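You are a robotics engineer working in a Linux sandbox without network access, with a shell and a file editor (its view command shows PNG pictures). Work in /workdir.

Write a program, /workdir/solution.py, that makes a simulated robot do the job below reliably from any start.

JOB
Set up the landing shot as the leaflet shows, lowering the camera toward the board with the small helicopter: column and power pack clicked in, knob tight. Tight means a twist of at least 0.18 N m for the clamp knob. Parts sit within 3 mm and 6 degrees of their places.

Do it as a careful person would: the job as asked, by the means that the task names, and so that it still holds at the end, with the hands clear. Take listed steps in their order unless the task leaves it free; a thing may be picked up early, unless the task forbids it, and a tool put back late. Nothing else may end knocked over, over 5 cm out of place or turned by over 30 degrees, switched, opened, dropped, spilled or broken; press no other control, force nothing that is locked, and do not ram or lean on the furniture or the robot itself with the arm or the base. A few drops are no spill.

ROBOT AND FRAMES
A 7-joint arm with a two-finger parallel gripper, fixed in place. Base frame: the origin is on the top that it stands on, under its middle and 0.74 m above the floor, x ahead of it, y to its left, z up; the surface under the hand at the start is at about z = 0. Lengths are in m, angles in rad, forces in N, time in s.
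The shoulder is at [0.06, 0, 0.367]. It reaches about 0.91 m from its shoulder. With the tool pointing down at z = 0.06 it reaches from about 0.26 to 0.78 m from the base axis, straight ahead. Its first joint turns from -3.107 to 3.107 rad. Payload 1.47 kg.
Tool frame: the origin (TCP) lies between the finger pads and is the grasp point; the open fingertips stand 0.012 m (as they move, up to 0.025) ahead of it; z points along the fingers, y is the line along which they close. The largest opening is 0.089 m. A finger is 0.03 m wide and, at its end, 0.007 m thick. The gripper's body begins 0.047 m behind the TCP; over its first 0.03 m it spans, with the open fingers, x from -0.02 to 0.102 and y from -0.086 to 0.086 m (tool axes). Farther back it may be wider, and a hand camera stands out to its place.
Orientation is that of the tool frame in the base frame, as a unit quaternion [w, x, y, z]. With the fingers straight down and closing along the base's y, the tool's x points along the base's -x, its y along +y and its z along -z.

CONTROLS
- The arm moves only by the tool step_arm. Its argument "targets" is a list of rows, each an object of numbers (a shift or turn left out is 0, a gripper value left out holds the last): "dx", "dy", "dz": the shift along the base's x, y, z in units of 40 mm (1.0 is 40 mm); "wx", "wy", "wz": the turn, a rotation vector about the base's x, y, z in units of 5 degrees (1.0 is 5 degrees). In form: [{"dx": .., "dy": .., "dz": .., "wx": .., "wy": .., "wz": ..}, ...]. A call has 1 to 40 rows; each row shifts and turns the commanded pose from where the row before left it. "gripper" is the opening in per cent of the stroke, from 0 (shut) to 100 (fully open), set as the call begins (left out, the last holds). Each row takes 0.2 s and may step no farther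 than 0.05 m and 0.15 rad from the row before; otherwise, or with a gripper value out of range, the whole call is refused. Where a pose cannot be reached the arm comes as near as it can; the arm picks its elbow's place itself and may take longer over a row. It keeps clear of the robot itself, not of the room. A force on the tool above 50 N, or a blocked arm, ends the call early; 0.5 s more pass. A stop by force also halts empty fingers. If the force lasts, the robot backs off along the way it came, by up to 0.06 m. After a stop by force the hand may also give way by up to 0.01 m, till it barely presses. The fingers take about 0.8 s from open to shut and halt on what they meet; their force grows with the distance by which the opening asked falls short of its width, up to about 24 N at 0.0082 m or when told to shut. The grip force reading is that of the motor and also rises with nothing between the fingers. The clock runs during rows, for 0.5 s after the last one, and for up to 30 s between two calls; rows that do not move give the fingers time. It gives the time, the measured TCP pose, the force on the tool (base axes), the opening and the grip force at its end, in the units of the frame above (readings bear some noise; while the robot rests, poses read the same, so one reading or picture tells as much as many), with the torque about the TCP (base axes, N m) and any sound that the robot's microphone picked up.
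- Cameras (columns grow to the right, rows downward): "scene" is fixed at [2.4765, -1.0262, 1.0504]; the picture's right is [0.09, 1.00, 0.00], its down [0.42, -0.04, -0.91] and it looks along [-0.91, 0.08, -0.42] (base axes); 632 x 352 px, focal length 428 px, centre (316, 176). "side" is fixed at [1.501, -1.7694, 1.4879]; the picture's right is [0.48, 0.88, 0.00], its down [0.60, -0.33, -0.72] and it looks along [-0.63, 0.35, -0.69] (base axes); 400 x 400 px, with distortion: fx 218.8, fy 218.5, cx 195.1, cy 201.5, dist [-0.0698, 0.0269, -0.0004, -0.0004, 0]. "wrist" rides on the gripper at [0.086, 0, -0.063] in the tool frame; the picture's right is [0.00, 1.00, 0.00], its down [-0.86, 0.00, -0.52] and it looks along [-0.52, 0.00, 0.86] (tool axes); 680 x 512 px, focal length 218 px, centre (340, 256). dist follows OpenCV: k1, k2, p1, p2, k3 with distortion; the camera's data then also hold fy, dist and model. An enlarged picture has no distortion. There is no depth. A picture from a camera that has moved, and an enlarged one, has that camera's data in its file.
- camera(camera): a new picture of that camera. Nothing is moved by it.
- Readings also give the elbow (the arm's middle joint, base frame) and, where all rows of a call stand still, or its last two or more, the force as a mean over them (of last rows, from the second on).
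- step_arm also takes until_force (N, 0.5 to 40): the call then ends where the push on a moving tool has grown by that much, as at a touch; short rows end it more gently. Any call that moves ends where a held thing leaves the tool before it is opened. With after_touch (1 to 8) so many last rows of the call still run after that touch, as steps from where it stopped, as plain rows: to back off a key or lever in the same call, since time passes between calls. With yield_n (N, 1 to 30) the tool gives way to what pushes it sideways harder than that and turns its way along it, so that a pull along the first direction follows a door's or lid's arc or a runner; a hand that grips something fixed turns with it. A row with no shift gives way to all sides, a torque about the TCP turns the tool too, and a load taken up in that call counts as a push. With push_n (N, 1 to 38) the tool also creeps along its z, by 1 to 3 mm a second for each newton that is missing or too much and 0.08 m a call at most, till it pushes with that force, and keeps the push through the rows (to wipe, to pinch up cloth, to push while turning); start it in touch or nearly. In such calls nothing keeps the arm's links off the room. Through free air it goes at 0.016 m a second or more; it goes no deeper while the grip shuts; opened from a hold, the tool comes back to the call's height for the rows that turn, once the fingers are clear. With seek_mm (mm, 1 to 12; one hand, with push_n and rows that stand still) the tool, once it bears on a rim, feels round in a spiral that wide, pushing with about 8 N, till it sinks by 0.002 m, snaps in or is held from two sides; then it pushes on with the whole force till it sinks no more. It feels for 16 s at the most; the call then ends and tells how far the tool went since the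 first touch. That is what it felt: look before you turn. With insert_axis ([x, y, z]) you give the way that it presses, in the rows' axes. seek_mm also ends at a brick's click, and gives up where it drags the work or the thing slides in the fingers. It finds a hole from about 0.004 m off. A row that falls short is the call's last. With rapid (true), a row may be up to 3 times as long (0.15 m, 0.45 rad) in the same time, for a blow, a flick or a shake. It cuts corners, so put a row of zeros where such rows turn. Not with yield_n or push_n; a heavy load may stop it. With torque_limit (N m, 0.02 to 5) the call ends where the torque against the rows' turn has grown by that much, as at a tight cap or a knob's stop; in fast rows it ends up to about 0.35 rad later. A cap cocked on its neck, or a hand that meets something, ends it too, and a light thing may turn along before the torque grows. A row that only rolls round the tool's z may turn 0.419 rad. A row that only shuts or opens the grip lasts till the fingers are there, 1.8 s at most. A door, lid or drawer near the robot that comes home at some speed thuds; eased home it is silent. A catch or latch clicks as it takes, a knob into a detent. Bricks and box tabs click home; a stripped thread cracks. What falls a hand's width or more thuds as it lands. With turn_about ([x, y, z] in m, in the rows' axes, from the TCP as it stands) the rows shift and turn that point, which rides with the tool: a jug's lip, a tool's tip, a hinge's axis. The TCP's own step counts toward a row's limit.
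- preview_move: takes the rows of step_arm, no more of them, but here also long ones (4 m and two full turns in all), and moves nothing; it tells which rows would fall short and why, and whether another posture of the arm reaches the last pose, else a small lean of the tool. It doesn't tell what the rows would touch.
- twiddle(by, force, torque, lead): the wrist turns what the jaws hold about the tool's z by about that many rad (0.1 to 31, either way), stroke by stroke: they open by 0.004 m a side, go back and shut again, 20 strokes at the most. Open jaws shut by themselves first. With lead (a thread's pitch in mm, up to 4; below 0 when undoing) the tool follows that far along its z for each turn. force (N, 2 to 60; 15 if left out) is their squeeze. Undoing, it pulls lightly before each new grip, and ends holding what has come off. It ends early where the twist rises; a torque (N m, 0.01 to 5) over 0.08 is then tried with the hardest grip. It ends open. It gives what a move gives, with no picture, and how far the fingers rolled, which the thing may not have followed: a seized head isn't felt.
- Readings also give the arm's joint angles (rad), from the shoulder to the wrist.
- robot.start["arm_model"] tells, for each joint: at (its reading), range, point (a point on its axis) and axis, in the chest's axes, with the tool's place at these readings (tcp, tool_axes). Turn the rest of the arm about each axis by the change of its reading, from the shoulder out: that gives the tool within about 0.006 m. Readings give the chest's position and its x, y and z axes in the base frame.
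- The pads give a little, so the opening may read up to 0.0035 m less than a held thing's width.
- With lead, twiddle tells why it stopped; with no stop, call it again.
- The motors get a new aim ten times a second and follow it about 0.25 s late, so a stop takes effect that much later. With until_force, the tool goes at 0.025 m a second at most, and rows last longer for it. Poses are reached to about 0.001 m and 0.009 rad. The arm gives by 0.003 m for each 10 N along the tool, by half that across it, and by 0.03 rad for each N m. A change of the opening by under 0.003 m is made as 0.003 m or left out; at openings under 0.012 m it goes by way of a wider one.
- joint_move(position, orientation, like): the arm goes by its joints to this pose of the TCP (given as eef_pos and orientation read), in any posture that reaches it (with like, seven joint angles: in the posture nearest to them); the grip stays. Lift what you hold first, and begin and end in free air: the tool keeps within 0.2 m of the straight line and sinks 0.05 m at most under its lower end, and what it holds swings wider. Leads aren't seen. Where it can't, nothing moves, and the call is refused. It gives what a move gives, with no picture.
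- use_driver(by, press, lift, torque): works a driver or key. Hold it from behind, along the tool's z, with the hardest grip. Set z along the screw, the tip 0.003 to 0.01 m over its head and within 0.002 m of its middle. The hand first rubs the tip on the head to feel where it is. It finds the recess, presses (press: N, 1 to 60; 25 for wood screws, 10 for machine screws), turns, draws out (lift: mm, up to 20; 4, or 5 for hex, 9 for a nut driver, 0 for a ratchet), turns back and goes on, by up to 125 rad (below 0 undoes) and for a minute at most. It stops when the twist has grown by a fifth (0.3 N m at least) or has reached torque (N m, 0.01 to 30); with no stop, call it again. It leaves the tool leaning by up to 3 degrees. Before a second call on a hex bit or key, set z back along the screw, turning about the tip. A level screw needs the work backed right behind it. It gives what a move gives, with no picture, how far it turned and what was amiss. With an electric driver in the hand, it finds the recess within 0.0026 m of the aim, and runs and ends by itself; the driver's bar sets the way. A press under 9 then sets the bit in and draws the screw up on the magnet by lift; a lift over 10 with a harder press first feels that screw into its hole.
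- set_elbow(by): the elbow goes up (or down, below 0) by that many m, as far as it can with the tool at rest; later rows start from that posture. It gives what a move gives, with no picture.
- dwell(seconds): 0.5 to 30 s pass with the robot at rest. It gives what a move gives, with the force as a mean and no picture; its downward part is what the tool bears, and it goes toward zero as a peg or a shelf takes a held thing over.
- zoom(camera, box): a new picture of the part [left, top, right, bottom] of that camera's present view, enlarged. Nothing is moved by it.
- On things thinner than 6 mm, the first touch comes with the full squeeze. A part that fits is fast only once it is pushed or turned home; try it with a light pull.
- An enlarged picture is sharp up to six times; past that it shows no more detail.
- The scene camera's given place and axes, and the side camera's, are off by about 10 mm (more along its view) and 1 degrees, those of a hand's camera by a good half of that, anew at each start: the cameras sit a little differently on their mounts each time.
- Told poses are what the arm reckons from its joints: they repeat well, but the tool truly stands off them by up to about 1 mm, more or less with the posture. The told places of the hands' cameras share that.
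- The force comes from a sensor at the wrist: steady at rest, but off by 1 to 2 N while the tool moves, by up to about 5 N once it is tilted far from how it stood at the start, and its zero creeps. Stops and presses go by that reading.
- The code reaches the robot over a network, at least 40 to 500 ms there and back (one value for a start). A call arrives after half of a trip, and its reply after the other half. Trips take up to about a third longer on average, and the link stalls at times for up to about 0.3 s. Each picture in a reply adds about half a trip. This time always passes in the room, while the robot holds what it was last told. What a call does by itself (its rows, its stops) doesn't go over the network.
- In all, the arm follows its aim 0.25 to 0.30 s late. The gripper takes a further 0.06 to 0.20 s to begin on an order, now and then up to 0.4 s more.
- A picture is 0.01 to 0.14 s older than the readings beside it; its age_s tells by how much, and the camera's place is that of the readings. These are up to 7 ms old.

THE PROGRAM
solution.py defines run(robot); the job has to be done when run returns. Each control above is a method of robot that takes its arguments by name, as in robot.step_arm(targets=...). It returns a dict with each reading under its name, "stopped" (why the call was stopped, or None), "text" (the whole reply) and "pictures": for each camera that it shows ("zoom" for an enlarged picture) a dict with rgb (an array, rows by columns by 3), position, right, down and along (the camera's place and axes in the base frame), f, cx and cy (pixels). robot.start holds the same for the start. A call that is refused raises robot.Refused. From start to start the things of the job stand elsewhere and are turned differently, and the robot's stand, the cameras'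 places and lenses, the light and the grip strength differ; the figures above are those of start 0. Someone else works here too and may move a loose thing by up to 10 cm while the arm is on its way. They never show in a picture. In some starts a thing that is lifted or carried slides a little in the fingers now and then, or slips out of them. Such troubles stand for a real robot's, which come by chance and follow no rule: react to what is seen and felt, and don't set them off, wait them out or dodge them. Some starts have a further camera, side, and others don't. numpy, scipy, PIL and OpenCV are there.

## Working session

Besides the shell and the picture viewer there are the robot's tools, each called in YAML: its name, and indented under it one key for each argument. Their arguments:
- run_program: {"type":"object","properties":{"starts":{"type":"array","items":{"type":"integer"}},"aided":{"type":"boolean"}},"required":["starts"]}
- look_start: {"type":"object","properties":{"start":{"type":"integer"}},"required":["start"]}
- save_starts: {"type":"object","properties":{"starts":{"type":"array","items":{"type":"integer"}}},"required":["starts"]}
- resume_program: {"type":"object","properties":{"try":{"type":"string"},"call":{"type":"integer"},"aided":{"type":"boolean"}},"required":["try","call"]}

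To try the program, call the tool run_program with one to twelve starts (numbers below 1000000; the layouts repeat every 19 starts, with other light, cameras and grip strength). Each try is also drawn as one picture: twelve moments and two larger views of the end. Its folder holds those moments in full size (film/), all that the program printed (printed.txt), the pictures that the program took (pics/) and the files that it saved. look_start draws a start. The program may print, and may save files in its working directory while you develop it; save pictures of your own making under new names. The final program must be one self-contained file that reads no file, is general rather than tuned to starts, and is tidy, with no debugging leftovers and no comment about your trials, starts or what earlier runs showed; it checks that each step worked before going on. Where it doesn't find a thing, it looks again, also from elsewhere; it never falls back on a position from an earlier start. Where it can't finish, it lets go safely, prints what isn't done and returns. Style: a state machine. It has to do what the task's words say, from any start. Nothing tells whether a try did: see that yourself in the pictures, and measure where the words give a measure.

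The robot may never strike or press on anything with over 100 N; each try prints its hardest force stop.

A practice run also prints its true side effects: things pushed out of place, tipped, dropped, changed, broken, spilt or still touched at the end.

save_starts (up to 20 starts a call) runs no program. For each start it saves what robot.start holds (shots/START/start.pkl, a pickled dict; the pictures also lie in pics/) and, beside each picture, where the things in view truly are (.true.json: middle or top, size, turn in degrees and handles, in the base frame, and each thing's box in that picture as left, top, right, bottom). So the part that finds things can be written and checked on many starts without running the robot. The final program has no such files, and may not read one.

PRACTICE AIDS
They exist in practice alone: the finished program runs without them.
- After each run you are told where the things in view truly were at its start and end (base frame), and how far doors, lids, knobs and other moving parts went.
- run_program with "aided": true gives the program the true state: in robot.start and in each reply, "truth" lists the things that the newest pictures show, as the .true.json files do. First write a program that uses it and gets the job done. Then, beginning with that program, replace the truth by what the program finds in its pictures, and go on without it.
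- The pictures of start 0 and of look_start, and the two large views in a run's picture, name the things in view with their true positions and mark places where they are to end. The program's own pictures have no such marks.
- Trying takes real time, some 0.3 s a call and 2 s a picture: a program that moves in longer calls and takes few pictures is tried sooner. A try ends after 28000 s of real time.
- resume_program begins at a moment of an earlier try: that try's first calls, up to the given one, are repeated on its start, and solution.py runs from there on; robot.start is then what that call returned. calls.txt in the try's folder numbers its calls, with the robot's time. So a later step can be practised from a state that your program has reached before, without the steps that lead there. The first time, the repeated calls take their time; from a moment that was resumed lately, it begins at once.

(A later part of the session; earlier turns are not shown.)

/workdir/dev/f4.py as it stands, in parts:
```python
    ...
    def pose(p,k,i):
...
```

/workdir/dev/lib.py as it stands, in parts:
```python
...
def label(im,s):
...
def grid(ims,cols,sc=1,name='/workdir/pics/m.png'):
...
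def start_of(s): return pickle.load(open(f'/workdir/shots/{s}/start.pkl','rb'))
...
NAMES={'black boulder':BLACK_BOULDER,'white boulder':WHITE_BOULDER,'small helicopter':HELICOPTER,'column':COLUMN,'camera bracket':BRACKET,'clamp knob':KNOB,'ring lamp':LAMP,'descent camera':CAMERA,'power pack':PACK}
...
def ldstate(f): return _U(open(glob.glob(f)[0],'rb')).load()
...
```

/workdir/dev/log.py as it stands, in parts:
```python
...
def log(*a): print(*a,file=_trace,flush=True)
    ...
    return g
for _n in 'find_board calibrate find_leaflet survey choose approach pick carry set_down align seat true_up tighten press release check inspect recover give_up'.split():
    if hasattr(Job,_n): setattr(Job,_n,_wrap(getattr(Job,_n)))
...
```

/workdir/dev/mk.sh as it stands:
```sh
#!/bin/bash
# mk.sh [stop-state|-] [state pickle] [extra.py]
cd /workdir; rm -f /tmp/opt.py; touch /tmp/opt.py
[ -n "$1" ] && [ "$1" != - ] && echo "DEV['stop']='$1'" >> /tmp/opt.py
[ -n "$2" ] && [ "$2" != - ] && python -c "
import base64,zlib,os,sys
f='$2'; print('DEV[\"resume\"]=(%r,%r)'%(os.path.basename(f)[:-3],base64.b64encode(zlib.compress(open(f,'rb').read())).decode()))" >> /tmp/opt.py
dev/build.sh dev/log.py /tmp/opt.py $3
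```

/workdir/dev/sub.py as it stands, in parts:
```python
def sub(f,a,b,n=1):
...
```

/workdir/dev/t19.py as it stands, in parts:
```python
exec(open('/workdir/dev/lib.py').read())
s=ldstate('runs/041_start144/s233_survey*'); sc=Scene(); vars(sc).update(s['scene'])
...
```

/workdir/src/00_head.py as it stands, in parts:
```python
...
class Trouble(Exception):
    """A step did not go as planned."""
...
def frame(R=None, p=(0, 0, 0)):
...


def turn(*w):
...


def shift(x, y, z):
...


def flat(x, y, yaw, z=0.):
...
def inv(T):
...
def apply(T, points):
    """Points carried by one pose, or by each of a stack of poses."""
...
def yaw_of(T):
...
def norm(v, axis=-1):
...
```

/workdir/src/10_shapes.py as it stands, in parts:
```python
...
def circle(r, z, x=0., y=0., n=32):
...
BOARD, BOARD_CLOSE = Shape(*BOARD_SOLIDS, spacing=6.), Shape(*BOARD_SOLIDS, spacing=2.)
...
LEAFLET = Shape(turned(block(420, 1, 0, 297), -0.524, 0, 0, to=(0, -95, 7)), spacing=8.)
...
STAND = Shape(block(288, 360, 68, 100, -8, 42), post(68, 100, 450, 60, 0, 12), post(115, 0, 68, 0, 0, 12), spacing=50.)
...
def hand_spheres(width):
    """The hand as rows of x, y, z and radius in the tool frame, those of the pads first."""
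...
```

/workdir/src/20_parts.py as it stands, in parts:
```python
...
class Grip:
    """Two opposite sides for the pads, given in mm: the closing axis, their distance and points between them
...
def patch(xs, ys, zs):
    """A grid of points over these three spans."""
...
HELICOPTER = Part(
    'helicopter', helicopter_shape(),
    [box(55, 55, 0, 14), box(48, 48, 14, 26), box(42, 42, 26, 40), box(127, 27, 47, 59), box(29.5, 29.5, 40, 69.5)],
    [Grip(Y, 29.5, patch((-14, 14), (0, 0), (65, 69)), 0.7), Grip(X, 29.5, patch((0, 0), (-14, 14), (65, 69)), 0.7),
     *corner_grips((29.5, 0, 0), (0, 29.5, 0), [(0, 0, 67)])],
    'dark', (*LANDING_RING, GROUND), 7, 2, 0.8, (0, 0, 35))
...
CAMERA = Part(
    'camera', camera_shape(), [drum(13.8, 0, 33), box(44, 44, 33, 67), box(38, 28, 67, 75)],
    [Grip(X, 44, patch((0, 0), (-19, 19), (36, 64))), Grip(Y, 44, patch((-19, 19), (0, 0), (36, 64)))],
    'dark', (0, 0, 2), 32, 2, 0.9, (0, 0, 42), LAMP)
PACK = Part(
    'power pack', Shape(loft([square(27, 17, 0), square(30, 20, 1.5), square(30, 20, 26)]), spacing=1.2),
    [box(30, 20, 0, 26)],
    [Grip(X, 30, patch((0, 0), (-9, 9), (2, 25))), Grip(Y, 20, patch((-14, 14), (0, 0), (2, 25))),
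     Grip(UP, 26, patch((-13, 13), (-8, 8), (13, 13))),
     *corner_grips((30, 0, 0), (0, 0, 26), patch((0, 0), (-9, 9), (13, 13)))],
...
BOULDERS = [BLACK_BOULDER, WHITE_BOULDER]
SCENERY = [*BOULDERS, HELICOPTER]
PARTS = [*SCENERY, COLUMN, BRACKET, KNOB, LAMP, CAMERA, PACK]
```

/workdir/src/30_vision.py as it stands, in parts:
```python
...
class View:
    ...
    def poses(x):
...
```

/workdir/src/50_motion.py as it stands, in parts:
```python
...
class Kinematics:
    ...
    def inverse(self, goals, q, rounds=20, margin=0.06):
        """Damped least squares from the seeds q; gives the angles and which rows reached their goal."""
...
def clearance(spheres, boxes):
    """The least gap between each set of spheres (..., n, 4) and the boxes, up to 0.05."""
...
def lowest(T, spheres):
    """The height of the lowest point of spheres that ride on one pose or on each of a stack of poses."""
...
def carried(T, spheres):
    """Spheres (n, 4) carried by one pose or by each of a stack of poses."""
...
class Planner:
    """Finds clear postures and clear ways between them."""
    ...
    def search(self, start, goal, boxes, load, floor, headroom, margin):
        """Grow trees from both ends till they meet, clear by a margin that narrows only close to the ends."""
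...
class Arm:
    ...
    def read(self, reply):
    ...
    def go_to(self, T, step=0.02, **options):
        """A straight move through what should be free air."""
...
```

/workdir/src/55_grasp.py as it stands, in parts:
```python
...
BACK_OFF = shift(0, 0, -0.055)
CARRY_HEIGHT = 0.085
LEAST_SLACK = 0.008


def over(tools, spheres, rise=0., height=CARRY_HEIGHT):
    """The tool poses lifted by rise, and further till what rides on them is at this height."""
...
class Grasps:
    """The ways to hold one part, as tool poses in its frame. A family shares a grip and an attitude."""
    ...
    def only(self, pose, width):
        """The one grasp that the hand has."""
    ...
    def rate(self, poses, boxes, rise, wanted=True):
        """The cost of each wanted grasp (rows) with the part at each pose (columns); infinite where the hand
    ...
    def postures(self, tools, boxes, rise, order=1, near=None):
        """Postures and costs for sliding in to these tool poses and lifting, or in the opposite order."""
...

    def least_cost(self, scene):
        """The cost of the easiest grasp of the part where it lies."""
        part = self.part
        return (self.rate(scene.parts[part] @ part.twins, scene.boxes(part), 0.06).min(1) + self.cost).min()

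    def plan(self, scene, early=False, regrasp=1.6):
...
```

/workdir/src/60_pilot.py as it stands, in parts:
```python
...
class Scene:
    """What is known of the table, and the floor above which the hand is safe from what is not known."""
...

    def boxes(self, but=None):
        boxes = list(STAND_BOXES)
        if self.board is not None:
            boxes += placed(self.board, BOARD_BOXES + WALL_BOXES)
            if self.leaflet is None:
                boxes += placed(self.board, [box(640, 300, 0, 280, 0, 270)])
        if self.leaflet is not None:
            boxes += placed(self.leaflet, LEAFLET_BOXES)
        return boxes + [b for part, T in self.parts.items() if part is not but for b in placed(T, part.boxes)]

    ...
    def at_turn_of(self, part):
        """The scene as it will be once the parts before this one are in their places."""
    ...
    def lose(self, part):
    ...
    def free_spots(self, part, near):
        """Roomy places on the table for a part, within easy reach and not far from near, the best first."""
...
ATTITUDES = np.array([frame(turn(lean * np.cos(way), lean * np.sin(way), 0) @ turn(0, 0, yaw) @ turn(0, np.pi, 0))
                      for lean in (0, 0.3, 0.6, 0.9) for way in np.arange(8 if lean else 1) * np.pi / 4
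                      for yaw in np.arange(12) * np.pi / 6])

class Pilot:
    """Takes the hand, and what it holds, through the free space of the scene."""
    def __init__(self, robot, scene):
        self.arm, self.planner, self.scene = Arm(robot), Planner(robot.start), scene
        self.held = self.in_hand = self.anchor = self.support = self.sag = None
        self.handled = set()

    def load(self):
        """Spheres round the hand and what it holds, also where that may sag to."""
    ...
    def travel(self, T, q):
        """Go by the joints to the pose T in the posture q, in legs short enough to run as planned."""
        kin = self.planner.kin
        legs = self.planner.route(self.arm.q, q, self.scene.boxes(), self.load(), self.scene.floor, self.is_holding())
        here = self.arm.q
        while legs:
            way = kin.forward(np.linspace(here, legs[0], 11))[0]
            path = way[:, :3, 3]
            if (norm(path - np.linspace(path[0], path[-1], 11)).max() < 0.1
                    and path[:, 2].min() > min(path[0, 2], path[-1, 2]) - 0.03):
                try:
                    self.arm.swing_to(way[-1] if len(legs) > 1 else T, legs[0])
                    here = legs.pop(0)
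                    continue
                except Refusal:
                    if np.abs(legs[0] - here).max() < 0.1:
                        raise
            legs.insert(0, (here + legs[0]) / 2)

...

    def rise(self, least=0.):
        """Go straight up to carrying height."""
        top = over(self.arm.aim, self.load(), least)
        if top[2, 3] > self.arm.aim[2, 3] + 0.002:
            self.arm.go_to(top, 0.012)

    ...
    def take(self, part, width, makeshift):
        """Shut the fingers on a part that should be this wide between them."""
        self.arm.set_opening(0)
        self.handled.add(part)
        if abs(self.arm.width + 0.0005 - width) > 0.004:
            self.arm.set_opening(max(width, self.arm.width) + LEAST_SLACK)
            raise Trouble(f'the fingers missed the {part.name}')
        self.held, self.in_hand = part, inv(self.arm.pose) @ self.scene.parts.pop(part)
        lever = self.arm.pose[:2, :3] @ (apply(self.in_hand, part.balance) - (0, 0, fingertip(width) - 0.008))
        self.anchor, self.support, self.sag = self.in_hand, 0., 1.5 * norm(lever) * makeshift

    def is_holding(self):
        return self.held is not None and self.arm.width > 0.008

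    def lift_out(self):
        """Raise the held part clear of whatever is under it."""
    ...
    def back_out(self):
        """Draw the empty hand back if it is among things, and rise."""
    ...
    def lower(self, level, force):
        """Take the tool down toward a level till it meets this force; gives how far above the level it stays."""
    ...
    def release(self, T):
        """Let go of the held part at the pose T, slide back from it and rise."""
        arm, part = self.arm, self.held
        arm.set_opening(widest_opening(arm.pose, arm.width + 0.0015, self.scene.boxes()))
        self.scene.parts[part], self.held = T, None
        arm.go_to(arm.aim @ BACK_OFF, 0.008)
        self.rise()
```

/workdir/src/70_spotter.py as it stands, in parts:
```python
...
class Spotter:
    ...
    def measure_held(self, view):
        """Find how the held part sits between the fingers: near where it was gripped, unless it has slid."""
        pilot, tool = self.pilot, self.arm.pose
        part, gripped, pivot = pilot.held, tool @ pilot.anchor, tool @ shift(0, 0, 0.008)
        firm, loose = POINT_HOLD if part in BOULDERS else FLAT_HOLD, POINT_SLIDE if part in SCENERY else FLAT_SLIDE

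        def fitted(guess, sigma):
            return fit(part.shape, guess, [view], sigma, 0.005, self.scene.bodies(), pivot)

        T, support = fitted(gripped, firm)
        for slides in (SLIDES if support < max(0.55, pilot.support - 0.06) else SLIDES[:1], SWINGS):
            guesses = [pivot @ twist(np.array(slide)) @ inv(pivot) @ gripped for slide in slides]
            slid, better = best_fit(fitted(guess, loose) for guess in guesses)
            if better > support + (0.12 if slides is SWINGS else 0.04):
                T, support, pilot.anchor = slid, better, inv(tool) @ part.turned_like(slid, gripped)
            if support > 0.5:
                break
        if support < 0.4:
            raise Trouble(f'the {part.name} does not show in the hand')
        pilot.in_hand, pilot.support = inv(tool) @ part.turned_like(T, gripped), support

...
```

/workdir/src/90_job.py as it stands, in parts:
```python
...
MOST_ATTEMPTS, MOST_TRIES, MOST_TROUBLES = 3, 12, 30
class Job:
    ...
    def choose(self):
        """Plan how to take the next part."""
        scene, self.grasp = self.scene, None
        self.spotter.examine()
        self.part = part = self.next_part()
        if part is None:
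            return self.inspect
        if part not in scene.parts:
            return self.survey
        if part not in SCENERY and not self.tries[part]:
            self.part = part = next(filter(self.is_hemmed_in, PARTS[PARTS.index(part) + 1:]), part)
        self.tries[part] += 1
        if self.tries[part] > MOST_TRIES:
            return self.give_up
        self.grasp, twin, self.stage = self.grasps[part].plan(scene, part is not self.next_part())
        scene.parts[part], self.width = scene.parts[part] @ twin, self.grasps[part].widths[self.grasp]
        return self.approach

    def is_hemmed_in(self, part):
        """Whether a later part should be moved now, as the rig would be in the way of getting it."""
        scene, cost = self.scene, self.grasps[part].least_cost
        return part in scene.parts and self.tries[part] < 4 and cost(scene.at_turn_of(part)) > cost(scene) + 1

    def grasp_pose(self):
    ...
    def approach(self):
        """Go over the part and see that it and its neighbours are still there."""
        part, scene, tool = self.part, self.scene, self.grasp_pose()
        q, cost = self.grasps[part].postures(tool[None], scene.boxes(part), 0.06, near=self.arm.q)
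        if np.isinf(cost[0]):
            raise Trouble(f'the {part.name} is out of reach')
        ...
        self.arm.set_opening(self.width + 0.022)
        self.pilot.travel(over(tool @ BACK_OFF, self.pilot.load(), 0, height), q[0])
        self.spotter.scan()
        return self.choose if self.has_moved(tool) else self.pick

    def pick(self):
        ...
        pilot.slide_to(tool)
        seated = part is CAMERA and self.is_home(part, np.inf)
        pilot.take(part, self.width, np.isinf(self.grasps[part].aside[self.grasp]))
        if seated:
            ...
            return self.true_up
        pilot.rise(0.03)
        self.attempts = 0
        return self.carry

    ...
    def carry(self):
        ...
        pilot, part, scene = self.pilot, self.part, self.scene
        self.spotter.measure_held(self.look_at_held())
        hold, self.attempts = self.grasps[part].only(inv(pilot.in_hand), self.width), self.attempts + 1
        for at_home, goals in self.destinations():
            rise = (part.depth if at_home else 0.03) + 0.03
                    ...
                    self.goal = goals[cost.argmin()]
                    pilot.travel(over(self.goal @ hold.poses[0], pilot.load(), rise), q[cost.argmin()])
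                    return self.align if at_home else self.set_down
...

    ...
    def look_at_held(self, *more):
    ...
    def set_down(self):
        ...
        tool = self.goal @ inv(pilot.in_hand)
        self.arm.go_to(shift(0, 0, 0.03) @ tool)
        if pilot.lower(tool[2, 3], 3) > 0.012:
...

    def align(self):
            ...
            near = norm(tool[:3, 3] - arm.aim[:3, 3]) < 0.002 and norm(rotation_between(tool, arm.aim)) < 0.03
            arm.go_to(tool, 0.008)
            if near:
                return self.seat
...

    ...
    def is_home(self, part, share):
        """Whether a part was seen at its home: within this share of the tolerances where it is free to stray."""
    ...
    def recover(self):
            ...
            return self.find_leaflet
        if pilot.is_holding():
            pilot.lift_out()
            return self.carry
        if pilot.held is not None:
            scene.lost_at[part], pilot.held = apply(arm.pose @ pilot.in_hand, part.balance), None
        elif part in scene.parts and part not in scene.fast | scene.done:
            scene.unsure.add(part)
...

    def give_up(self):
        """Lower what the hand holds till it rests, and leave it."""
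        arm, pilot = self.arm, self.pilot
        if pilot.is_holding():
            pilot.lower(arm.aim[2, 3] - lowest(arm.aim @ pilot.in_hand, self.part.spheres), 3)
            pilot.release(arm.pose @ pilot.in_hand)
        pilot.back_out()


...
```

View /workdir/pics/m.png

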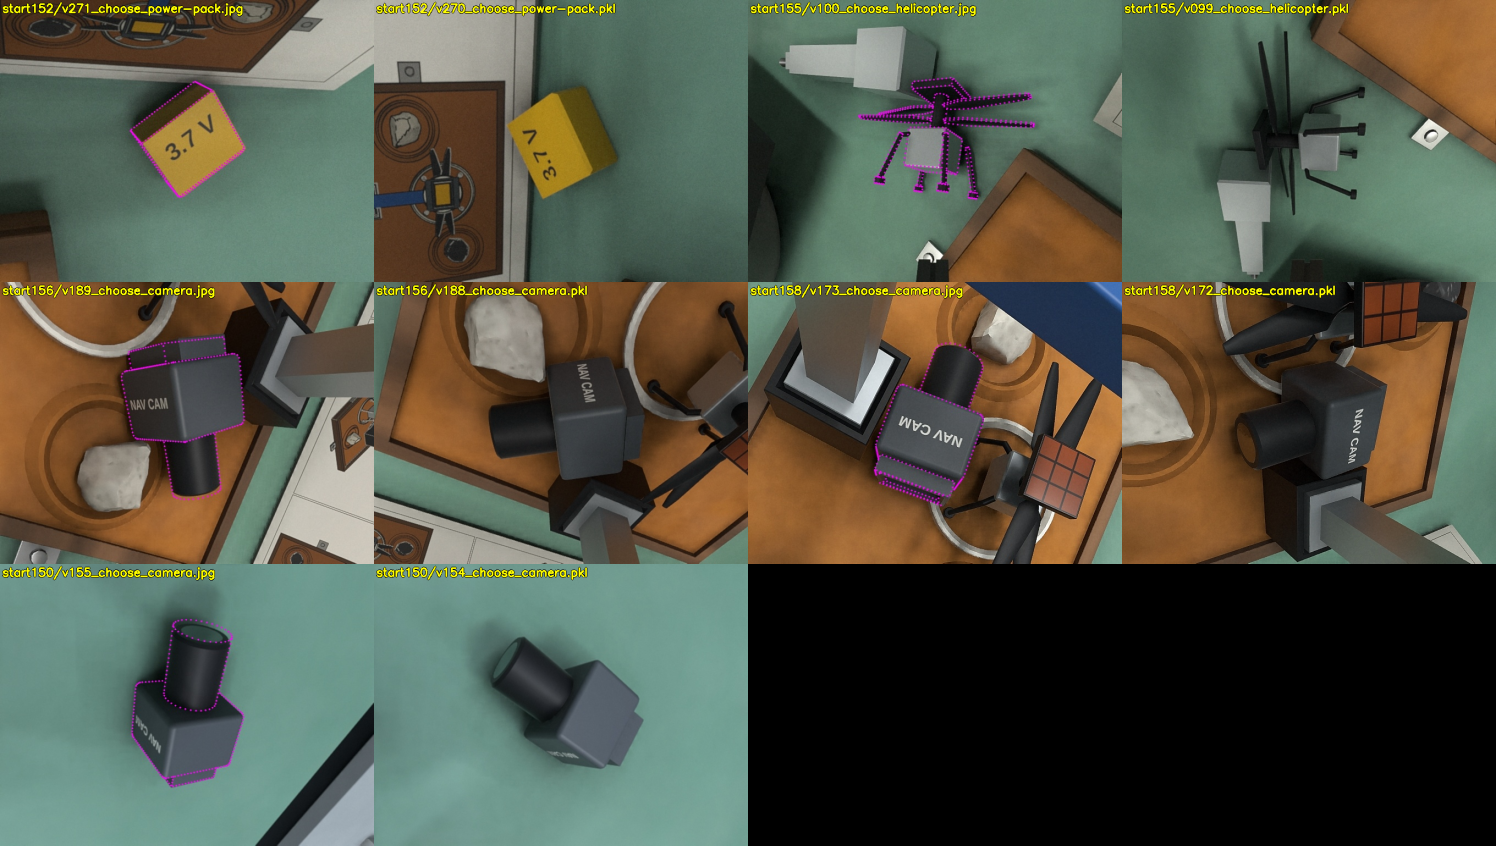

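```bash
cd /workdir; grep -l "no way to grasp the column\|no way to grasp the heli" runs/0[34]*/trace.txt; cat > /tmp/a.py <<'E'
exec(open('dev/lib.py').read())
pl=Planner(start_of(0))
def scene_of(f):
    s=ldstate(f); sc=Scene(); vars(sc).update(s['scene']); return sc
CAMERA.grips+= [Grip(turn(0,0,a)[:,0],27.6,patch((0,0),(0,0),(2,31)),0.5,cost=1) for a in (0,np.pi/2)]
HELICOPTER.grips+=[]
G={p:Grasps(p,pl) for p in (PACK,HELICOPTER,CAMERA)}
for s,p in [(152,PACK),(155,HELICOPTER),(156,CAMERA),(158,CAMERA),(150,CAMERA)]:
    f=sorted(glob.glob(f'runs/042_start{s}/s*_recover_*.pk'))[-1]; sc=scene_of(f)
    print(s,p.name,G[p].least_cost(sc), apply(inv(sc.board),sc.parts[p][:3,3]))
    for o in list(sc.parts):
        if o is p: continue
        s2=copy.copy(sc); s2.parts={k:T for k,T in sc.parts.items() if k is not o}
        c=G[p].least_cost(s2)
        if np.isfinite(c): print('   without',o.name,round(c,2))
    s2=copy.copy(sc); s2.leaflet=shift(5,5,0); print('   without leaflet',G[p].least_cost(s2))
E
python /tmp/a.py; sed -n 100,164p src/10_shapes.py
```

```text
runs/040_start140/trace.txt
runs/042_start148/trace.txt
runs/042_start155/trace.txt
152 power pack inf [0.2011 0.1287 0.0123]
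   without leaflet 1.05398524869597
155 helicopter inf [-0.1744  0.0565  0.028 ]
   without column 0.93
   without leaflet inf
156 camera 3.5130729632455884 [0.0821 0.0571 0.0463]
   without black boulder 3.51
   without white boulder 2.46
   without helicopter 3.51
   without power pack 3.51
   without column 3.51
   without bracket 3.51
   without knob 3.51
   without lamp 3.51
   without leaflet 3.5130729632455884
158 camera inf [0.0446 0.028  0.0437]
   without leaflet inf
150 camera inf [0.4231 0.003  0.0222]
   without leaflet inf
GROUND, FLOOR, SOCKET_TOP = 18., 19.5, 59.
SOCKET, LANDING_RING, BLACK_CRATER, WHITE_CRATER = (0, 75), (0, -30), (-87, -45), (87, 10)
CRATER = [(40.1, FLOOR), (34.6, 24.3), (32, 24.3), (28, FLOOR)]
BOARD_SOLIDS = [
    loft([square(280, 230, 0), square(280, 230, 23.9), square(260, 210, 23.9), square(260, 210, FLOOR)]),
    loft([square(s, s, z, *SOCKET) for s, z in
          ((48.2, FLOOR), (48.2, SOCKET_TOP), (41.2, SOCKET_TOP), (36.5, SOCKET_TOP - 2.3), (36.5, FLOOR))], True),
    tube([(44.2, FLOOR), (44.2, 25.1), (41.5, 25.1), (38.6, FLOOR)], *LANDING_RING),
    tube(CRATER, *BLACK_CRATER), tube(CRATER, *WHITE_CRATER),
    block(22, 24, 0, 3, -151), block(22, 24, 0, 3, 151)]
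BOARD, BOARD_CLOSE = Shape(*BOARD_SOLIDS, spacing=6.), Shape(*BOARD_SOLIDS, spacing=2.)
BOARD_TRIM = Shape(
    *(block(280, 12, 0, 24, 0, y) for y in (-110, 110)), *(block(12, 230, 0, 24, x) for x in (-135, 135)),
    *(turned(block(8, 17, FLOOR, 25, 41.5), 0, 0, k * np.pi / 8, to=(*LANDING_RING, 0)) for k in range(16)),
    block(50, 50, FLOOR, SOCKET_TOP, *SOCKET), *BOARD_SOLIDS[-2:], spacing=100.)
BOARD_BOXES = [box(280, 230, 0, 22), box(326, 24, 0, 7), box(48.2, 48.2, 0, SOCKET_TOP, *SOCKET),
               *(box(280, 10, 0, 24.5, 0, y) for y in (-110, 110)), *(box(10, 230, 0, 24.5, x) for x in (-135, 135))]

LEAFLET = Shape(turned(block(420, 1, 0, 297), -0.524, 0, 0, to=(0, -95, 7)), spacing=8.)
LEAFLET_BOXES = [(frame(turn(-0.524, 0, 0), (0, -0.004, 0.124)), np.array([0.214, 0.024, 0.155]), False),
                 box(430, 100, 0, 150, 0, 55)]
WALL_BOXES = [box(4000, 1000, 0, 2000, 0, 860)]

STAND = Shape(block(288, 360, 68, 100, -8, 42), post(68, 100, 450, 60, 0, 12), post(115, 0, 68, 0, 0, 12), spacing=50.)
STAND_BOXES = [box(288, 360, 66, 101, -8, 42), drum(115, 0, 70), drum(66, 100, 290, 60, 0),
               drum(110, 290, 430, 60, 0), drum(55, 100, 1300, -120, 175)]


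# ---------------------------------------------------------------- the hand
STROKE = 0.0888
PAD_SPHERES = 64
CAMERA_IN_TOOL = frame(np.column_stack([(0, 1, 0), unit(np.array([-0.856, 0, -0.517])),
                                        unit(np.array([-0.517, 0, 0.856]))]), (0.086, 0, -0.063))


def fingertip(width):
    """How far the fingertips stand ahead of the TCP at this opening."""
    return np.sqrt(0.055 ** 2 - (width / 2 - 0.009) ** 2) - 0.0297


def hand_spheres(width):
    """The hand as rows of x, y, z and radius in the tool frame, those of the pads first."""
    half, tip = width / 2, fingertip(width)
    finger = [(x, half + y, tip - z, 0.001) for x in (-0.014, -0.007, 0, 0.007, 0.014) for y in (0.001, 0.006)
              for z in (0.001, 0.007, 0.014, 0.024, 0.035) if z < 0.002 or abs(x) > 0.01]
    finger += [(x, half + 0.009, tip - z, 0.006) for x in (-0.005, 0.005) for z in (0.014, 0.024, 0.034)]
    finger += [(0, half + y, tip - z, 0.013) for y, z in ((0.010, 0.044), (0.022, 0.056), (0.031, 0.068))]
    finger += [(0, half / 2 + 0.038, -0.075, 0.013)]
    body = [(x, y, -0.055, 0.009) for x in (-0.015, 0, 0.015) for y in (-0.043, -0.028, -0.014, 0, 0.014, 0.028, 0.043)]
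    body += [(0, y, z, r) for y in (-0.022, 0.022) for z, r in ((-0.085, 0.036), (-0.12, 0.043))]
    body += [(0, 0, -0.16, 0.058), (0, 0, -0.2, 0.052), (0, 0, -0.24, 0.052),
             (0.083, 0, -0.068, 0.029), (0.055, 0, -0.088, 0.016), (-0.05, 0, -0.093, 0.030)]
    return np.vstack([np.repeat(finger, 2, axis=0) * np.tile([[1, 1, 1, 1], [1, -1, 1, 1]], (len(finger), 1)), body])


def hand_shape(width):
    """What of the hand can hide things from its camera."""
    half, tip = 500 * width, 1000 * fingertip(width)
    solids = [block(48, 104, -150, -44)]
    for side in (-1, 1):
        solids += [block(33, 9, tip - 38, tip + 1, 0, side * (half + 3.5)),
                   block(24, 10, tip - 38, tip - 6, 0, side * (half + 11)),
                   lump([(x, side * y, z) for x in (-14, 14) for y, z in
                         ((half, tip - 36), (half + 18, tip - 34), (half + 44, tip - 66), (45, -90), (12, -72))])]
    return Shape(*solids, spacing=100.)
```

```bash
cd /workdir; cat dev/t5.py; nproc; free -g | head -2
```

```text
exec(open('/workdir/dev/lib.py').read())
LAY=pickle.load(open('/workdir/dev/layouts.pkl','rb'))
pl=Planner(start_of(0)); GR={p:Grasps(p,pl) for p in PARTS}
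lean=lambda T:round(np.degrees(np.arccos(np.clip(-T[2,2],-1,1))))
def scene_of(s):
    sc=Scene(); sc.board=LAY[s]['board']; sc.leaflet=LAY[s]['leaflet']; sc.parts={NAMES[n]:T for n,T in LAY[s]['parts'].items()}
    loc=apply(inv(sc.board),sc.spots); sc.is_table=(loc[:,1]>-.42)&(loc[:,1]<.33)&(np.abs(loc[:,0])<.55); return sc
def chain(sc,p,early=False):
    out=''
    for k in range(6):
        here=sc.parts[p]
        try: i,tw,stage=GR[p].plan(sc,early)
        except Trouble: return out+' FAIL'
        G=GR[p].poses[i]
        out+=' %d>%d'%(lean(here@tw@G),lean((sc.home(p) if stage is None else stage)@G))
        if p in BOULDERS: out+='w%d'%(1000*GR[p].widths[i])
        if stage is None: return out
        sc.parts[p]=stage; out+='*'
        if early: return out+str(stage[:2,3].round(2))
    return out+' LOOP'
if sys.argv[0].endswith('t5.py'):
  for s in [int(a) for a in sys.argv[1:]] or range(19):
    [g.used.clear() for g in GR.values()]; sc=scene_of(s); out='%2d'%s; t=time.time()
    for n,p in enumerate(PARTS):
        if p is COLUMN:
            for l in PARTS[4:]:
                if l in sc.parts and GR[l].least_cost(sc.at_turn_of(l))>GR[l].least_cost(sc)+1: out+=' EARLY '+l.name[:3]+chain(sc,l,True)+'|'
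        if p in sc.parts: out+=' '+p.name[:3]+chain(sc,p)+'|'
        sc.parts[p]=sc.home(p)
    print(out,round(time.time()-t),flush=True)
2
               total        used        free      shared  buff/cache   available
Mem:               3           0           3           0           0           3
```

```bash
cd /workdir; cat > /tmp/a.py <<'E'
exec(open('dev/lib.py').read())
LAY=pickle.load(open('/workdir/dev/layouts.pkl','rb'))
W,H=520,420; ims=[]
for s in range(19):
    L=LAY[s]; B=L['board']; im=np.full((H,W,3),235,np.uint8)
    P=lambda p:(int(260+400*p[0]),int(150-400*p[1]))
    loc=lambda T:inv(B)@T
    cv2.polylines(im,[np.array([P(p) for p in BOARD.v[:4]])],True,(200,120,30),2)
    cv2.polylines(im,[cv2.convexHull(np.array([P(p) for p in apply(loc(L['leaflet']),LEAFLET.v)]))],True,(100,100,100),1)
    cv2.polylines(im,[np.array([P(p) for p in apply(inv(B),STAND.v[:4])])],True,(0,0,0),1)
    o=apply(inv(B),np.zeros(3)); cv2.circle(im,P(o),46,(0,0,0),1); cv2.line(im,P(o),P(apply(inv(B),np.array([.2,0,0]))),(0,0,0),1); cv2.circle(im,P(o),int(400*.78),(150,150,150),1)
    for n,T in L['parts'].items():
        p=NAMES[n]; c={'dark':(30,30,30),'pale':(170,170,190),'blue':(0,0,255),'red':(255,0,0),'yellow':(220,200,0)}[p.colour]
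        cv2.fillConvexPoly(im,cv2.convexHull(np.array([P(q) for q in apply(loc(T),p.shape.v)])),c)
    ims.append(label(im,'%d r%.2f az%d yaw%d'%(s,norm(B[:2,3]),np.degrees(np.arctan2(B[1,3],B[0,3])),np.degrees(yaw_of(B)))))
grid(ims,5,.6)
E
python /tmp/a.py
```

```text
(no output)
```

View /workdir/pics/m.png

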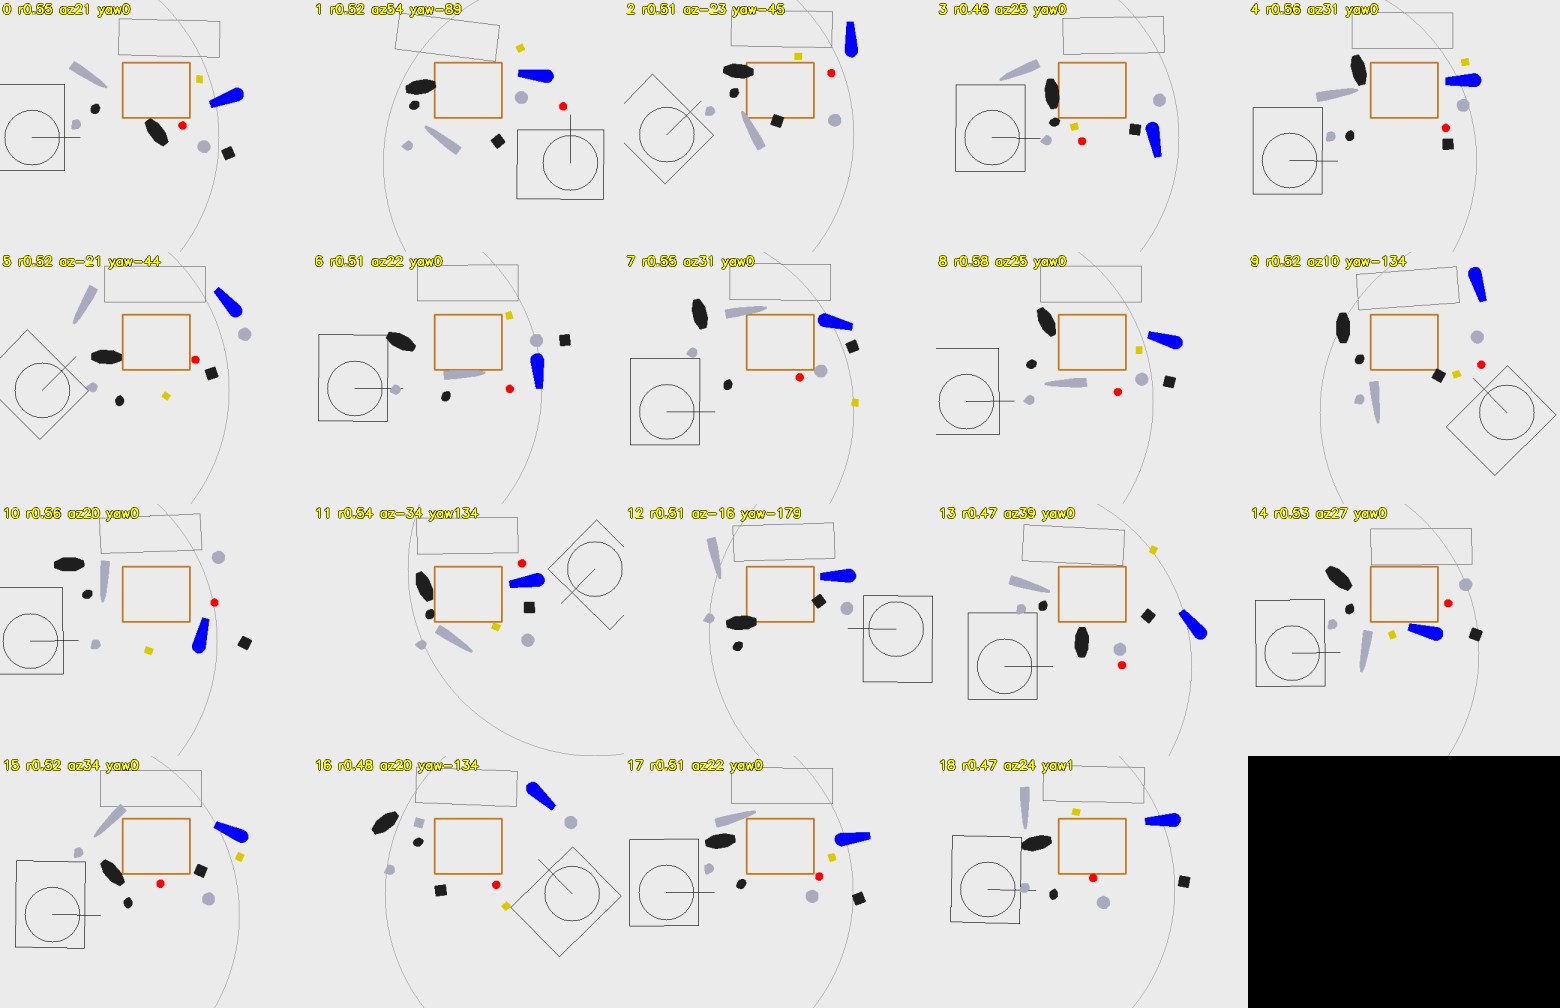

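```bash
cd /workdir; cp -r src /tmp/src_before_043; cat > /tmp/w.py <<'E'
import glob,re,collections
# width change between take and later readings while holding
for f in sorted(glob.glob('/workdir/runs/03[0-7]_*/trace.txt')+glob.glob('/workdir/runs/04[01]_*/trace.txt')):
    w0=None; st=''; worst=0
    for l in open(f):
        if l.startswith('=='): st=l.split()[1]
        m=re.search(r"step_arm.* w ([\d.]+)",l)
        if not m: continue
        w=float(m.group(1))
        if "'gripper': 0.0" in l and st.startswith('pick'): w0=w; worst=0
        elif 'gripper' in l: w0=None
        elif w0 and w>1 and abs(w-w0)>2.5 and abs(w-w0)>worst+.5: worst=abs(w-w0); print(f.split('/')[3],st,w0,w)
E
python /tmp/w.py
```

```text
030_start15 pick_camera 44.0 4.8
031_start15 align_white-boulder 43.1 40.5
031_start17 align_white-boulder 44.6 41.9
032_start101 align_white-boulder 43.5 39.3
032_start105 pick_white-boulder 43.2 40.1
035_start110 pick_camera 44.1 10.5
035_start114 set_down_white-boulder 43.5 39.6
035_start114 align_white-boulder 43.5 38.4
035_start114 pick_white-boulder 42.3 39.3
035_start114 pick_white-boulder 42.3 38.8
035_start115 align_white-boulder 42.8 40.0
035_start115 pick_white-boulder 42.0 38.9
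035_start115 pick_white-boulder 42.3 39.5
035_start116 pick_black-boulder 34.0 30.4
035_start117 pick_white-boulder 42.9 36.8
035_start119 set_down_white-boulder 44.3 38.5
035_start119 recover_white-boulder 44.3 35.6
035_start119 set_down_white-boulder 44.3 34.9
035_start119 align_white-boulder 43.9 40.0
035_start119 pick_white-boulder 42.8 39.6
036_start124 pick_camera 44.0 24.5
037_start130 pick_white-boulder 41.6 36.0
037_start131 pick_white-boulder 43.2 40.0
037_start135 pick_black-boulder 34.0 30.4
037_start136 pick_white-boulder 42.4 35.6
037_start154 pick_black-boulder 34.0 30.4
037_start157 pick_black-boulder 34.1 30.4
040_start142 pick_white-boulder 41.9 36.8
040_start142 seat_white-boulder 41.9 29.1
040_start142 pick_white-boulder 41.9 8.0
040_start142 pick_white-boulder 42.9 40.3
```

```bash
cd /workdir; cat > /tmp/e.py <<'E'
exec(open('dev/sub.py').read())
sub('20_parts.py','''    [Grip(X, 44, patch((0, 0), (-19, 19), (36, 64))), Grip(Y, 44, patch((-19, 19), (0, 0), (36, 64)))],
''','''    [Grip(X, 44, patch((0, 0), (-19, 19), (36, 64))), Grip(Y, 44, patch((-19, 19), (0, 0), (36, 64))),
     *(Grip(axis, 27.6, patch((0, 0), (0, 0), (2, 31)), firm=np.inf) for axis in (X, Y))],
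''')
sub('60_pilot.py','''        self.held = self.in_hand = self.anchor = self.support = self.sag = None
''','''        self.held = self.in_hand = self.anchor = self.support = self.sag = self.grip = None
''')
sub('60_pilot.py','''        """Go by the joints to the pose T in the posture q, in legs short enough to run as planned."""
        kin = self.planner.kin
''','''        """Go by the joints to the pose T in a posture like q, in legs short enough to run as planned."""
        kin = self.planner.kin
        q = kin.inverse(T, q)[0][0]
''')
sub('60_pilot.py','''    def rise(self, least=0.):
        """Go straight up to carrying height."""
        top = over(self.arm.aim, self.load(), least)
''','''    def above(self, T, rise=0., height=CARRY_HEIGHT):
        """The tool pose lifted by rise and to this height, or to where it has most room if something is overhead."""
        way = np.linspace(T, over(T, self.load(), rise, height), 20)
        gaps = clearance(carried(way, self.load()), self.scene.boxes())
        blocked = np.nonzero(gaps < np.minimum(0, np.maximum.accumulate(gaps) - 0.004))[0]
        return way[gaps[:blocked[0]].argmax() if len(blocked) else -1]

    def rise(self, least=0.):
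        """Go straight up to carrying height."""
        top = self.above(self.arm.aim, least)
''')
sub('60_pilot.py','''        self.anchor, self.support, self.sag = self.in_hand, 0., 1.5 * norm(lever) * makeshift

    def is_holding(self):
        return self.held is not None and self.arm.width > 0.008
''','''        self.anchor, self.support, self.sag, self.grip = self.in_hand, 0., 1.5 * norm(lever) * makeshift, self.arm.width

    def is_holding(self):
        return self.held is not None and self.arm.width > 0.004

    def has_lost_grip(self):
        """Whether the fingers have shut further than they can on the faces that they took."""
        return self.grip - self.arm.width > (0.01 if self.held in BOULDERS else 0.004)
''')
sub('70_spotter.py','''        pilot, tool = self.pilot, self.arm.pose
        part, gripped''','''        pilot, tool = self.pilot, self.arm.pose
        if pilot.has_lost_grip():
            raise Trouble(f'the {pilot.held.name} has slipped')
        part, gripped''')
sub('90_job.py','''        if part not in SCENERY and not self.tries[part]:
            self.part = part = next(filter(self.is_hemmed_in, PARTS[PARTS.index(part) + 1:]), part)
''','''        later = [other for other in PARTS[PARTS.index(part) + 1:] if other in set(scene.parts) - scene.done]
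        if np.isinf(self.grasps[part].least_cost(scene)):
            self.part = part = next(filter(self.is_in_the_way, later), part)
        elif part not in SCENERY and not self.tries[part]:
            self.part = part = next(filter(self.is_hemmed_in, later), part)
''')
sub('90_job.py','''        return part in scene.parts and self.tries[part] < 4 and cost(scene.at_turn_of(part)) > cost(scene) + 1
''','''        return self.tries[part] < 4 and cost(scene.at_turn_of(part)) > cost(scene) + 1

    def is_in_the_way(self, part):
        """Whether a later part keeps the hand from the one that is due."""
        return np.isfinite(self.grasps[self.part].least_cost(self.scene, part))
''')
sub('55_grasp.py','''    def least_cost(self, scene):
        """The cost of the easiest grasp of the part where it lies."""
        part = self.part
        return (self.rate(scene.parts[part] @ part.twins, scene.boxes(part), 0.06).min(1) + self.cost).min()
''','''    def least_cost(self, scene, *gone):
        """The cost of the easiest grasp of the part where it lies, if some other parts were gone."""
        part = self.part
        return (self.rate(scene.parts[part] @ part.twins, scene.boxes(part, *gone), 0.06).min(1) + self.cost).min()
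''')
sub('60_pilot.py','''    def boxes(self, but=None):''','''    def boxes(self, *but):''')
sub('60_pilot.py','''self.parts.items() if part is not but for b in''','''self.parts.items() if part not in but for b in''')
sub('90_job.py','''self.pilot.travel(over(tool @ BACK_OFF, self.pilot.load(), 0, height), q[0])''','''self.pilot.travel(self.pilot.above(tool @ BACK_OFF, 0, height), q[0])''')
sub('90_job.py','''pilot.travel(over(self.goal @ hold.poses[0], pilot.load(), rise), q[cost.argmin()])''','''pilot.travel(pilot.above(self.goal @ hold.poses[0], rise), q[cost.argmin()])''')
sub('90_job.py','''        self.spotter.measure_held(self.look_at_held())
        hold, self.attempts = self.grasps[part].only(inv(pilot.in_hand), self.width), self.attempts + 1
''','''        self.attempts += 1
        self.spotter.measure_held(self.look_at_held())
        hold = self.grasps[part].only(inv(pilot.in_hand), self.width)
''')
sub('90_job.py','''self.arm.go_to(shift(0, 0, 0.03) @ tool)''','''self.arm.go_to(shift(0, 0, 0.03) @ tool, until_force=10)''')
sub('90_job.py','''            arm.go_to(tool, 0.008)
            if near''','''            arm.go_to(tool, 0.008, until_force=10)
            if near''')
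sub('90_job.py','''        if pilot.is_holding():
            pilot.lift_out()
            return self.carry
''','''        if pilot.is_holding():
            astray = pilot.has_lost_grip() or self.attempts > MOST_ATTEMPTS + 1
            pilot.sag = part.shape.radius if astray else pilot.sag
            pilot.lift_out()
            return self.unload if astray else self.carry
''')
sub('90_job.py','''    def give_up(self):
        """Lower what the hand holds till it rests, and leave it."""
        arm, pilot = self.arm, self.pilot
        if pilot.is_holding():
            pilot.lower(arm.aim[2, 3] - lowest(arm.aim @ pilot.in_hand, self.part.spheres), 3)
            pilot.release(arm.pose @ pilot.in_hand)
        pilot.back_out()
''','''    def unload(self):
        """Take a part that has gone astray in the fingers to a free place, put it down and look for it anew."""
        arm, pilot, scene = self.arm, self.pilot, self.scene
        spots = scene.free_spots(self.part, arm.pose[:3, 3] * (1, 1, 0))
        tools = np.array([flat(*spot[:2], yaw) @ frame(arm.pose[:3, :3]) for spot in spots for yaw in YAWS])
        high, low = over(tools, pilot.load()), over(tools, hand_spheres(arm.width), height=0.01)
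        q, cost = pilot.planner.postures(np.stack([high, low], 1), scene.boxes(), arm.q)
        cost += 40 * (0.05 - clearance(carried(low, pilot.load() + (0, 0, 0, 0.01)), scene.boxes()))
        if np.isfinite(cost.min()):
            pilot.travel(high[cost.argmin()], q[cost.argmin()])
        pilot.let_down()
        scene.lose(self.part)
        return self.survey

    def give_up(self):
        """Let go of what the hand holds, and get clear."""
        if self.pilot.is_holding():
            self.pilot.let_down()
        self.pilot.back_out()
''')
sub('60_pilot.py','''        arm.go_to(arm.aim @ BACK_OFF, 0.008)
        self.rise()
''','''        arm.go_to(arm.aim @ BACK_OFF, 0.008)
        self.rise()

    def let_down(self):
        """Lower the held part till it rests on something, and leave it there."""
        arm = self.arm
        self.lower(arm.aim[2, 3] - lowest(arm.aim, hand_spheres(arm.width)) + 0.008, 3)
        self.release(arm.pose @ self.in_hand)
''')
E
python /tmp/e.py; grep -n "np.arange(12) \* np.pi / 6" src/*.py; cat dev/sub.py
```

```text
src/55_grasp.py:199:            places = np.array([flat(*spot[:2], yaw) for yaw in np.arange(12) * np.pi / 6])
src/60_pilot.py:85:                      for yaw in np.arange(12) * np.pi / 6])
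src/90_job.py:222:                                   for yaw in np.arange(12) * np.pi / 6 for twin in part.twins])
def sub(f,a,b,n=1):
    f='/workdir/src/'+f if not f.startswith('/') else f
    s=open(f).read(); assert s.count(a)==n,(f,a,s.count(a)); open(f,'w').write(s.replace(a,b))
```

```bash
cd /workdir; cat > /tmp/e.py <<'E'
exec(open('dev/sub.py').read())
sub('55_grasp.py','for yaw in np.arange(12) * np.pi / 6])','for yaw in YAWS])')
sub('55_grasp.py','LEAST_SLACK = 0.008\n','LEAST_SLACK = 0.008\nYAWS = np.arange(12) * np.pi / 6\n')
sub('60_pilot.py','''np.pi / 4
                      for yaw in np.arange(12) * np.pi / 6])''','''np.pi / 4
                      for yaw in YAWS])''')
sub('90_job.py','for yaw in np.arange(12) * np.pi / 6 for twin','for yaw in YAWS for twin')
sub('90_job.py','''        pilot.rise(0.03)
        self.attempts = 0
''','''        pilot.rise(0.03)
''')
sub('90_job.py','''        seated = part is CAMERA and self.is_home(part, np.inf)
''','''        seated, self.attempts = part is CAMERA and self.is_home(part, np.inf), 0
''')
sub('/workdir/dev/log.py','recover give_up','recover unload give_up')
E
python /tmp/e.py; cat > /tmp/x.py <<'E'

_pi=Pilot.__init__
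def _pi2(s,*a): _pi(s,*a); s.grip=0.0215
Pilot.__init__=_pi2
E
dev/mk.sh approach_bracket runs/042_start149/s189_recover_column.pk /tmp/x.py; awk 'length>120' src/*.py
```

```text
2173 solution.py
```

resume_program:
  try: "042_start149"
  call: 189
  aided: true

```text
start 149: the program ran to its end; ended at 696 s after 205 calls; force stops 0; side effects: none; picture: runs/043_start149/film.png
truly, at the start (base frame, m): black boulder middle [0.602, 0.305, 0.015], turned -141.0 degrees; white boulder middle [0.601, 0.472, 0.015], turned -70.0 degrees; small helicopter middle [0.756, 0.347, 0.035], turned -97.0 degrees; camera bracket middle [0.38, -0.193, 0.009], turned 93.0 degrees; ring lamp middle [0.214, -0.205, 0.017], turned -113.0 degrees; descent camera middle [0.393, 0.38, 0.038], turned -38.0 degrees; column middle [0.656, 0.247, 0.086], turned -151.0 degrees; clamp knob middle [0.247, 0.199, 0.009], turned 49.0 degrees
truly, at the end (base frame, m): black boulder middle [0.471, 0.26, 0.033], turned -136.0 degrees; small helicopter middle [0.421, 0.187, 0.053], turned 45.0 degrees; camera bracket middle [0.38, -0.193, 0.009], turned 93.0 degrees; ring lamp middle [0.214, -0.205, 0.017], turned -113.0 degrees; descent camera middle [0.393, 0.38, 0.038], turned -38.0 degrees; column middle [0.253, 0.503, 0.086], turned -136.0 degrees
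Not done: column, bracket, knob, lamp, camera, power pack
end t 696.2 calls 394 cpu 129 troubles 1
```

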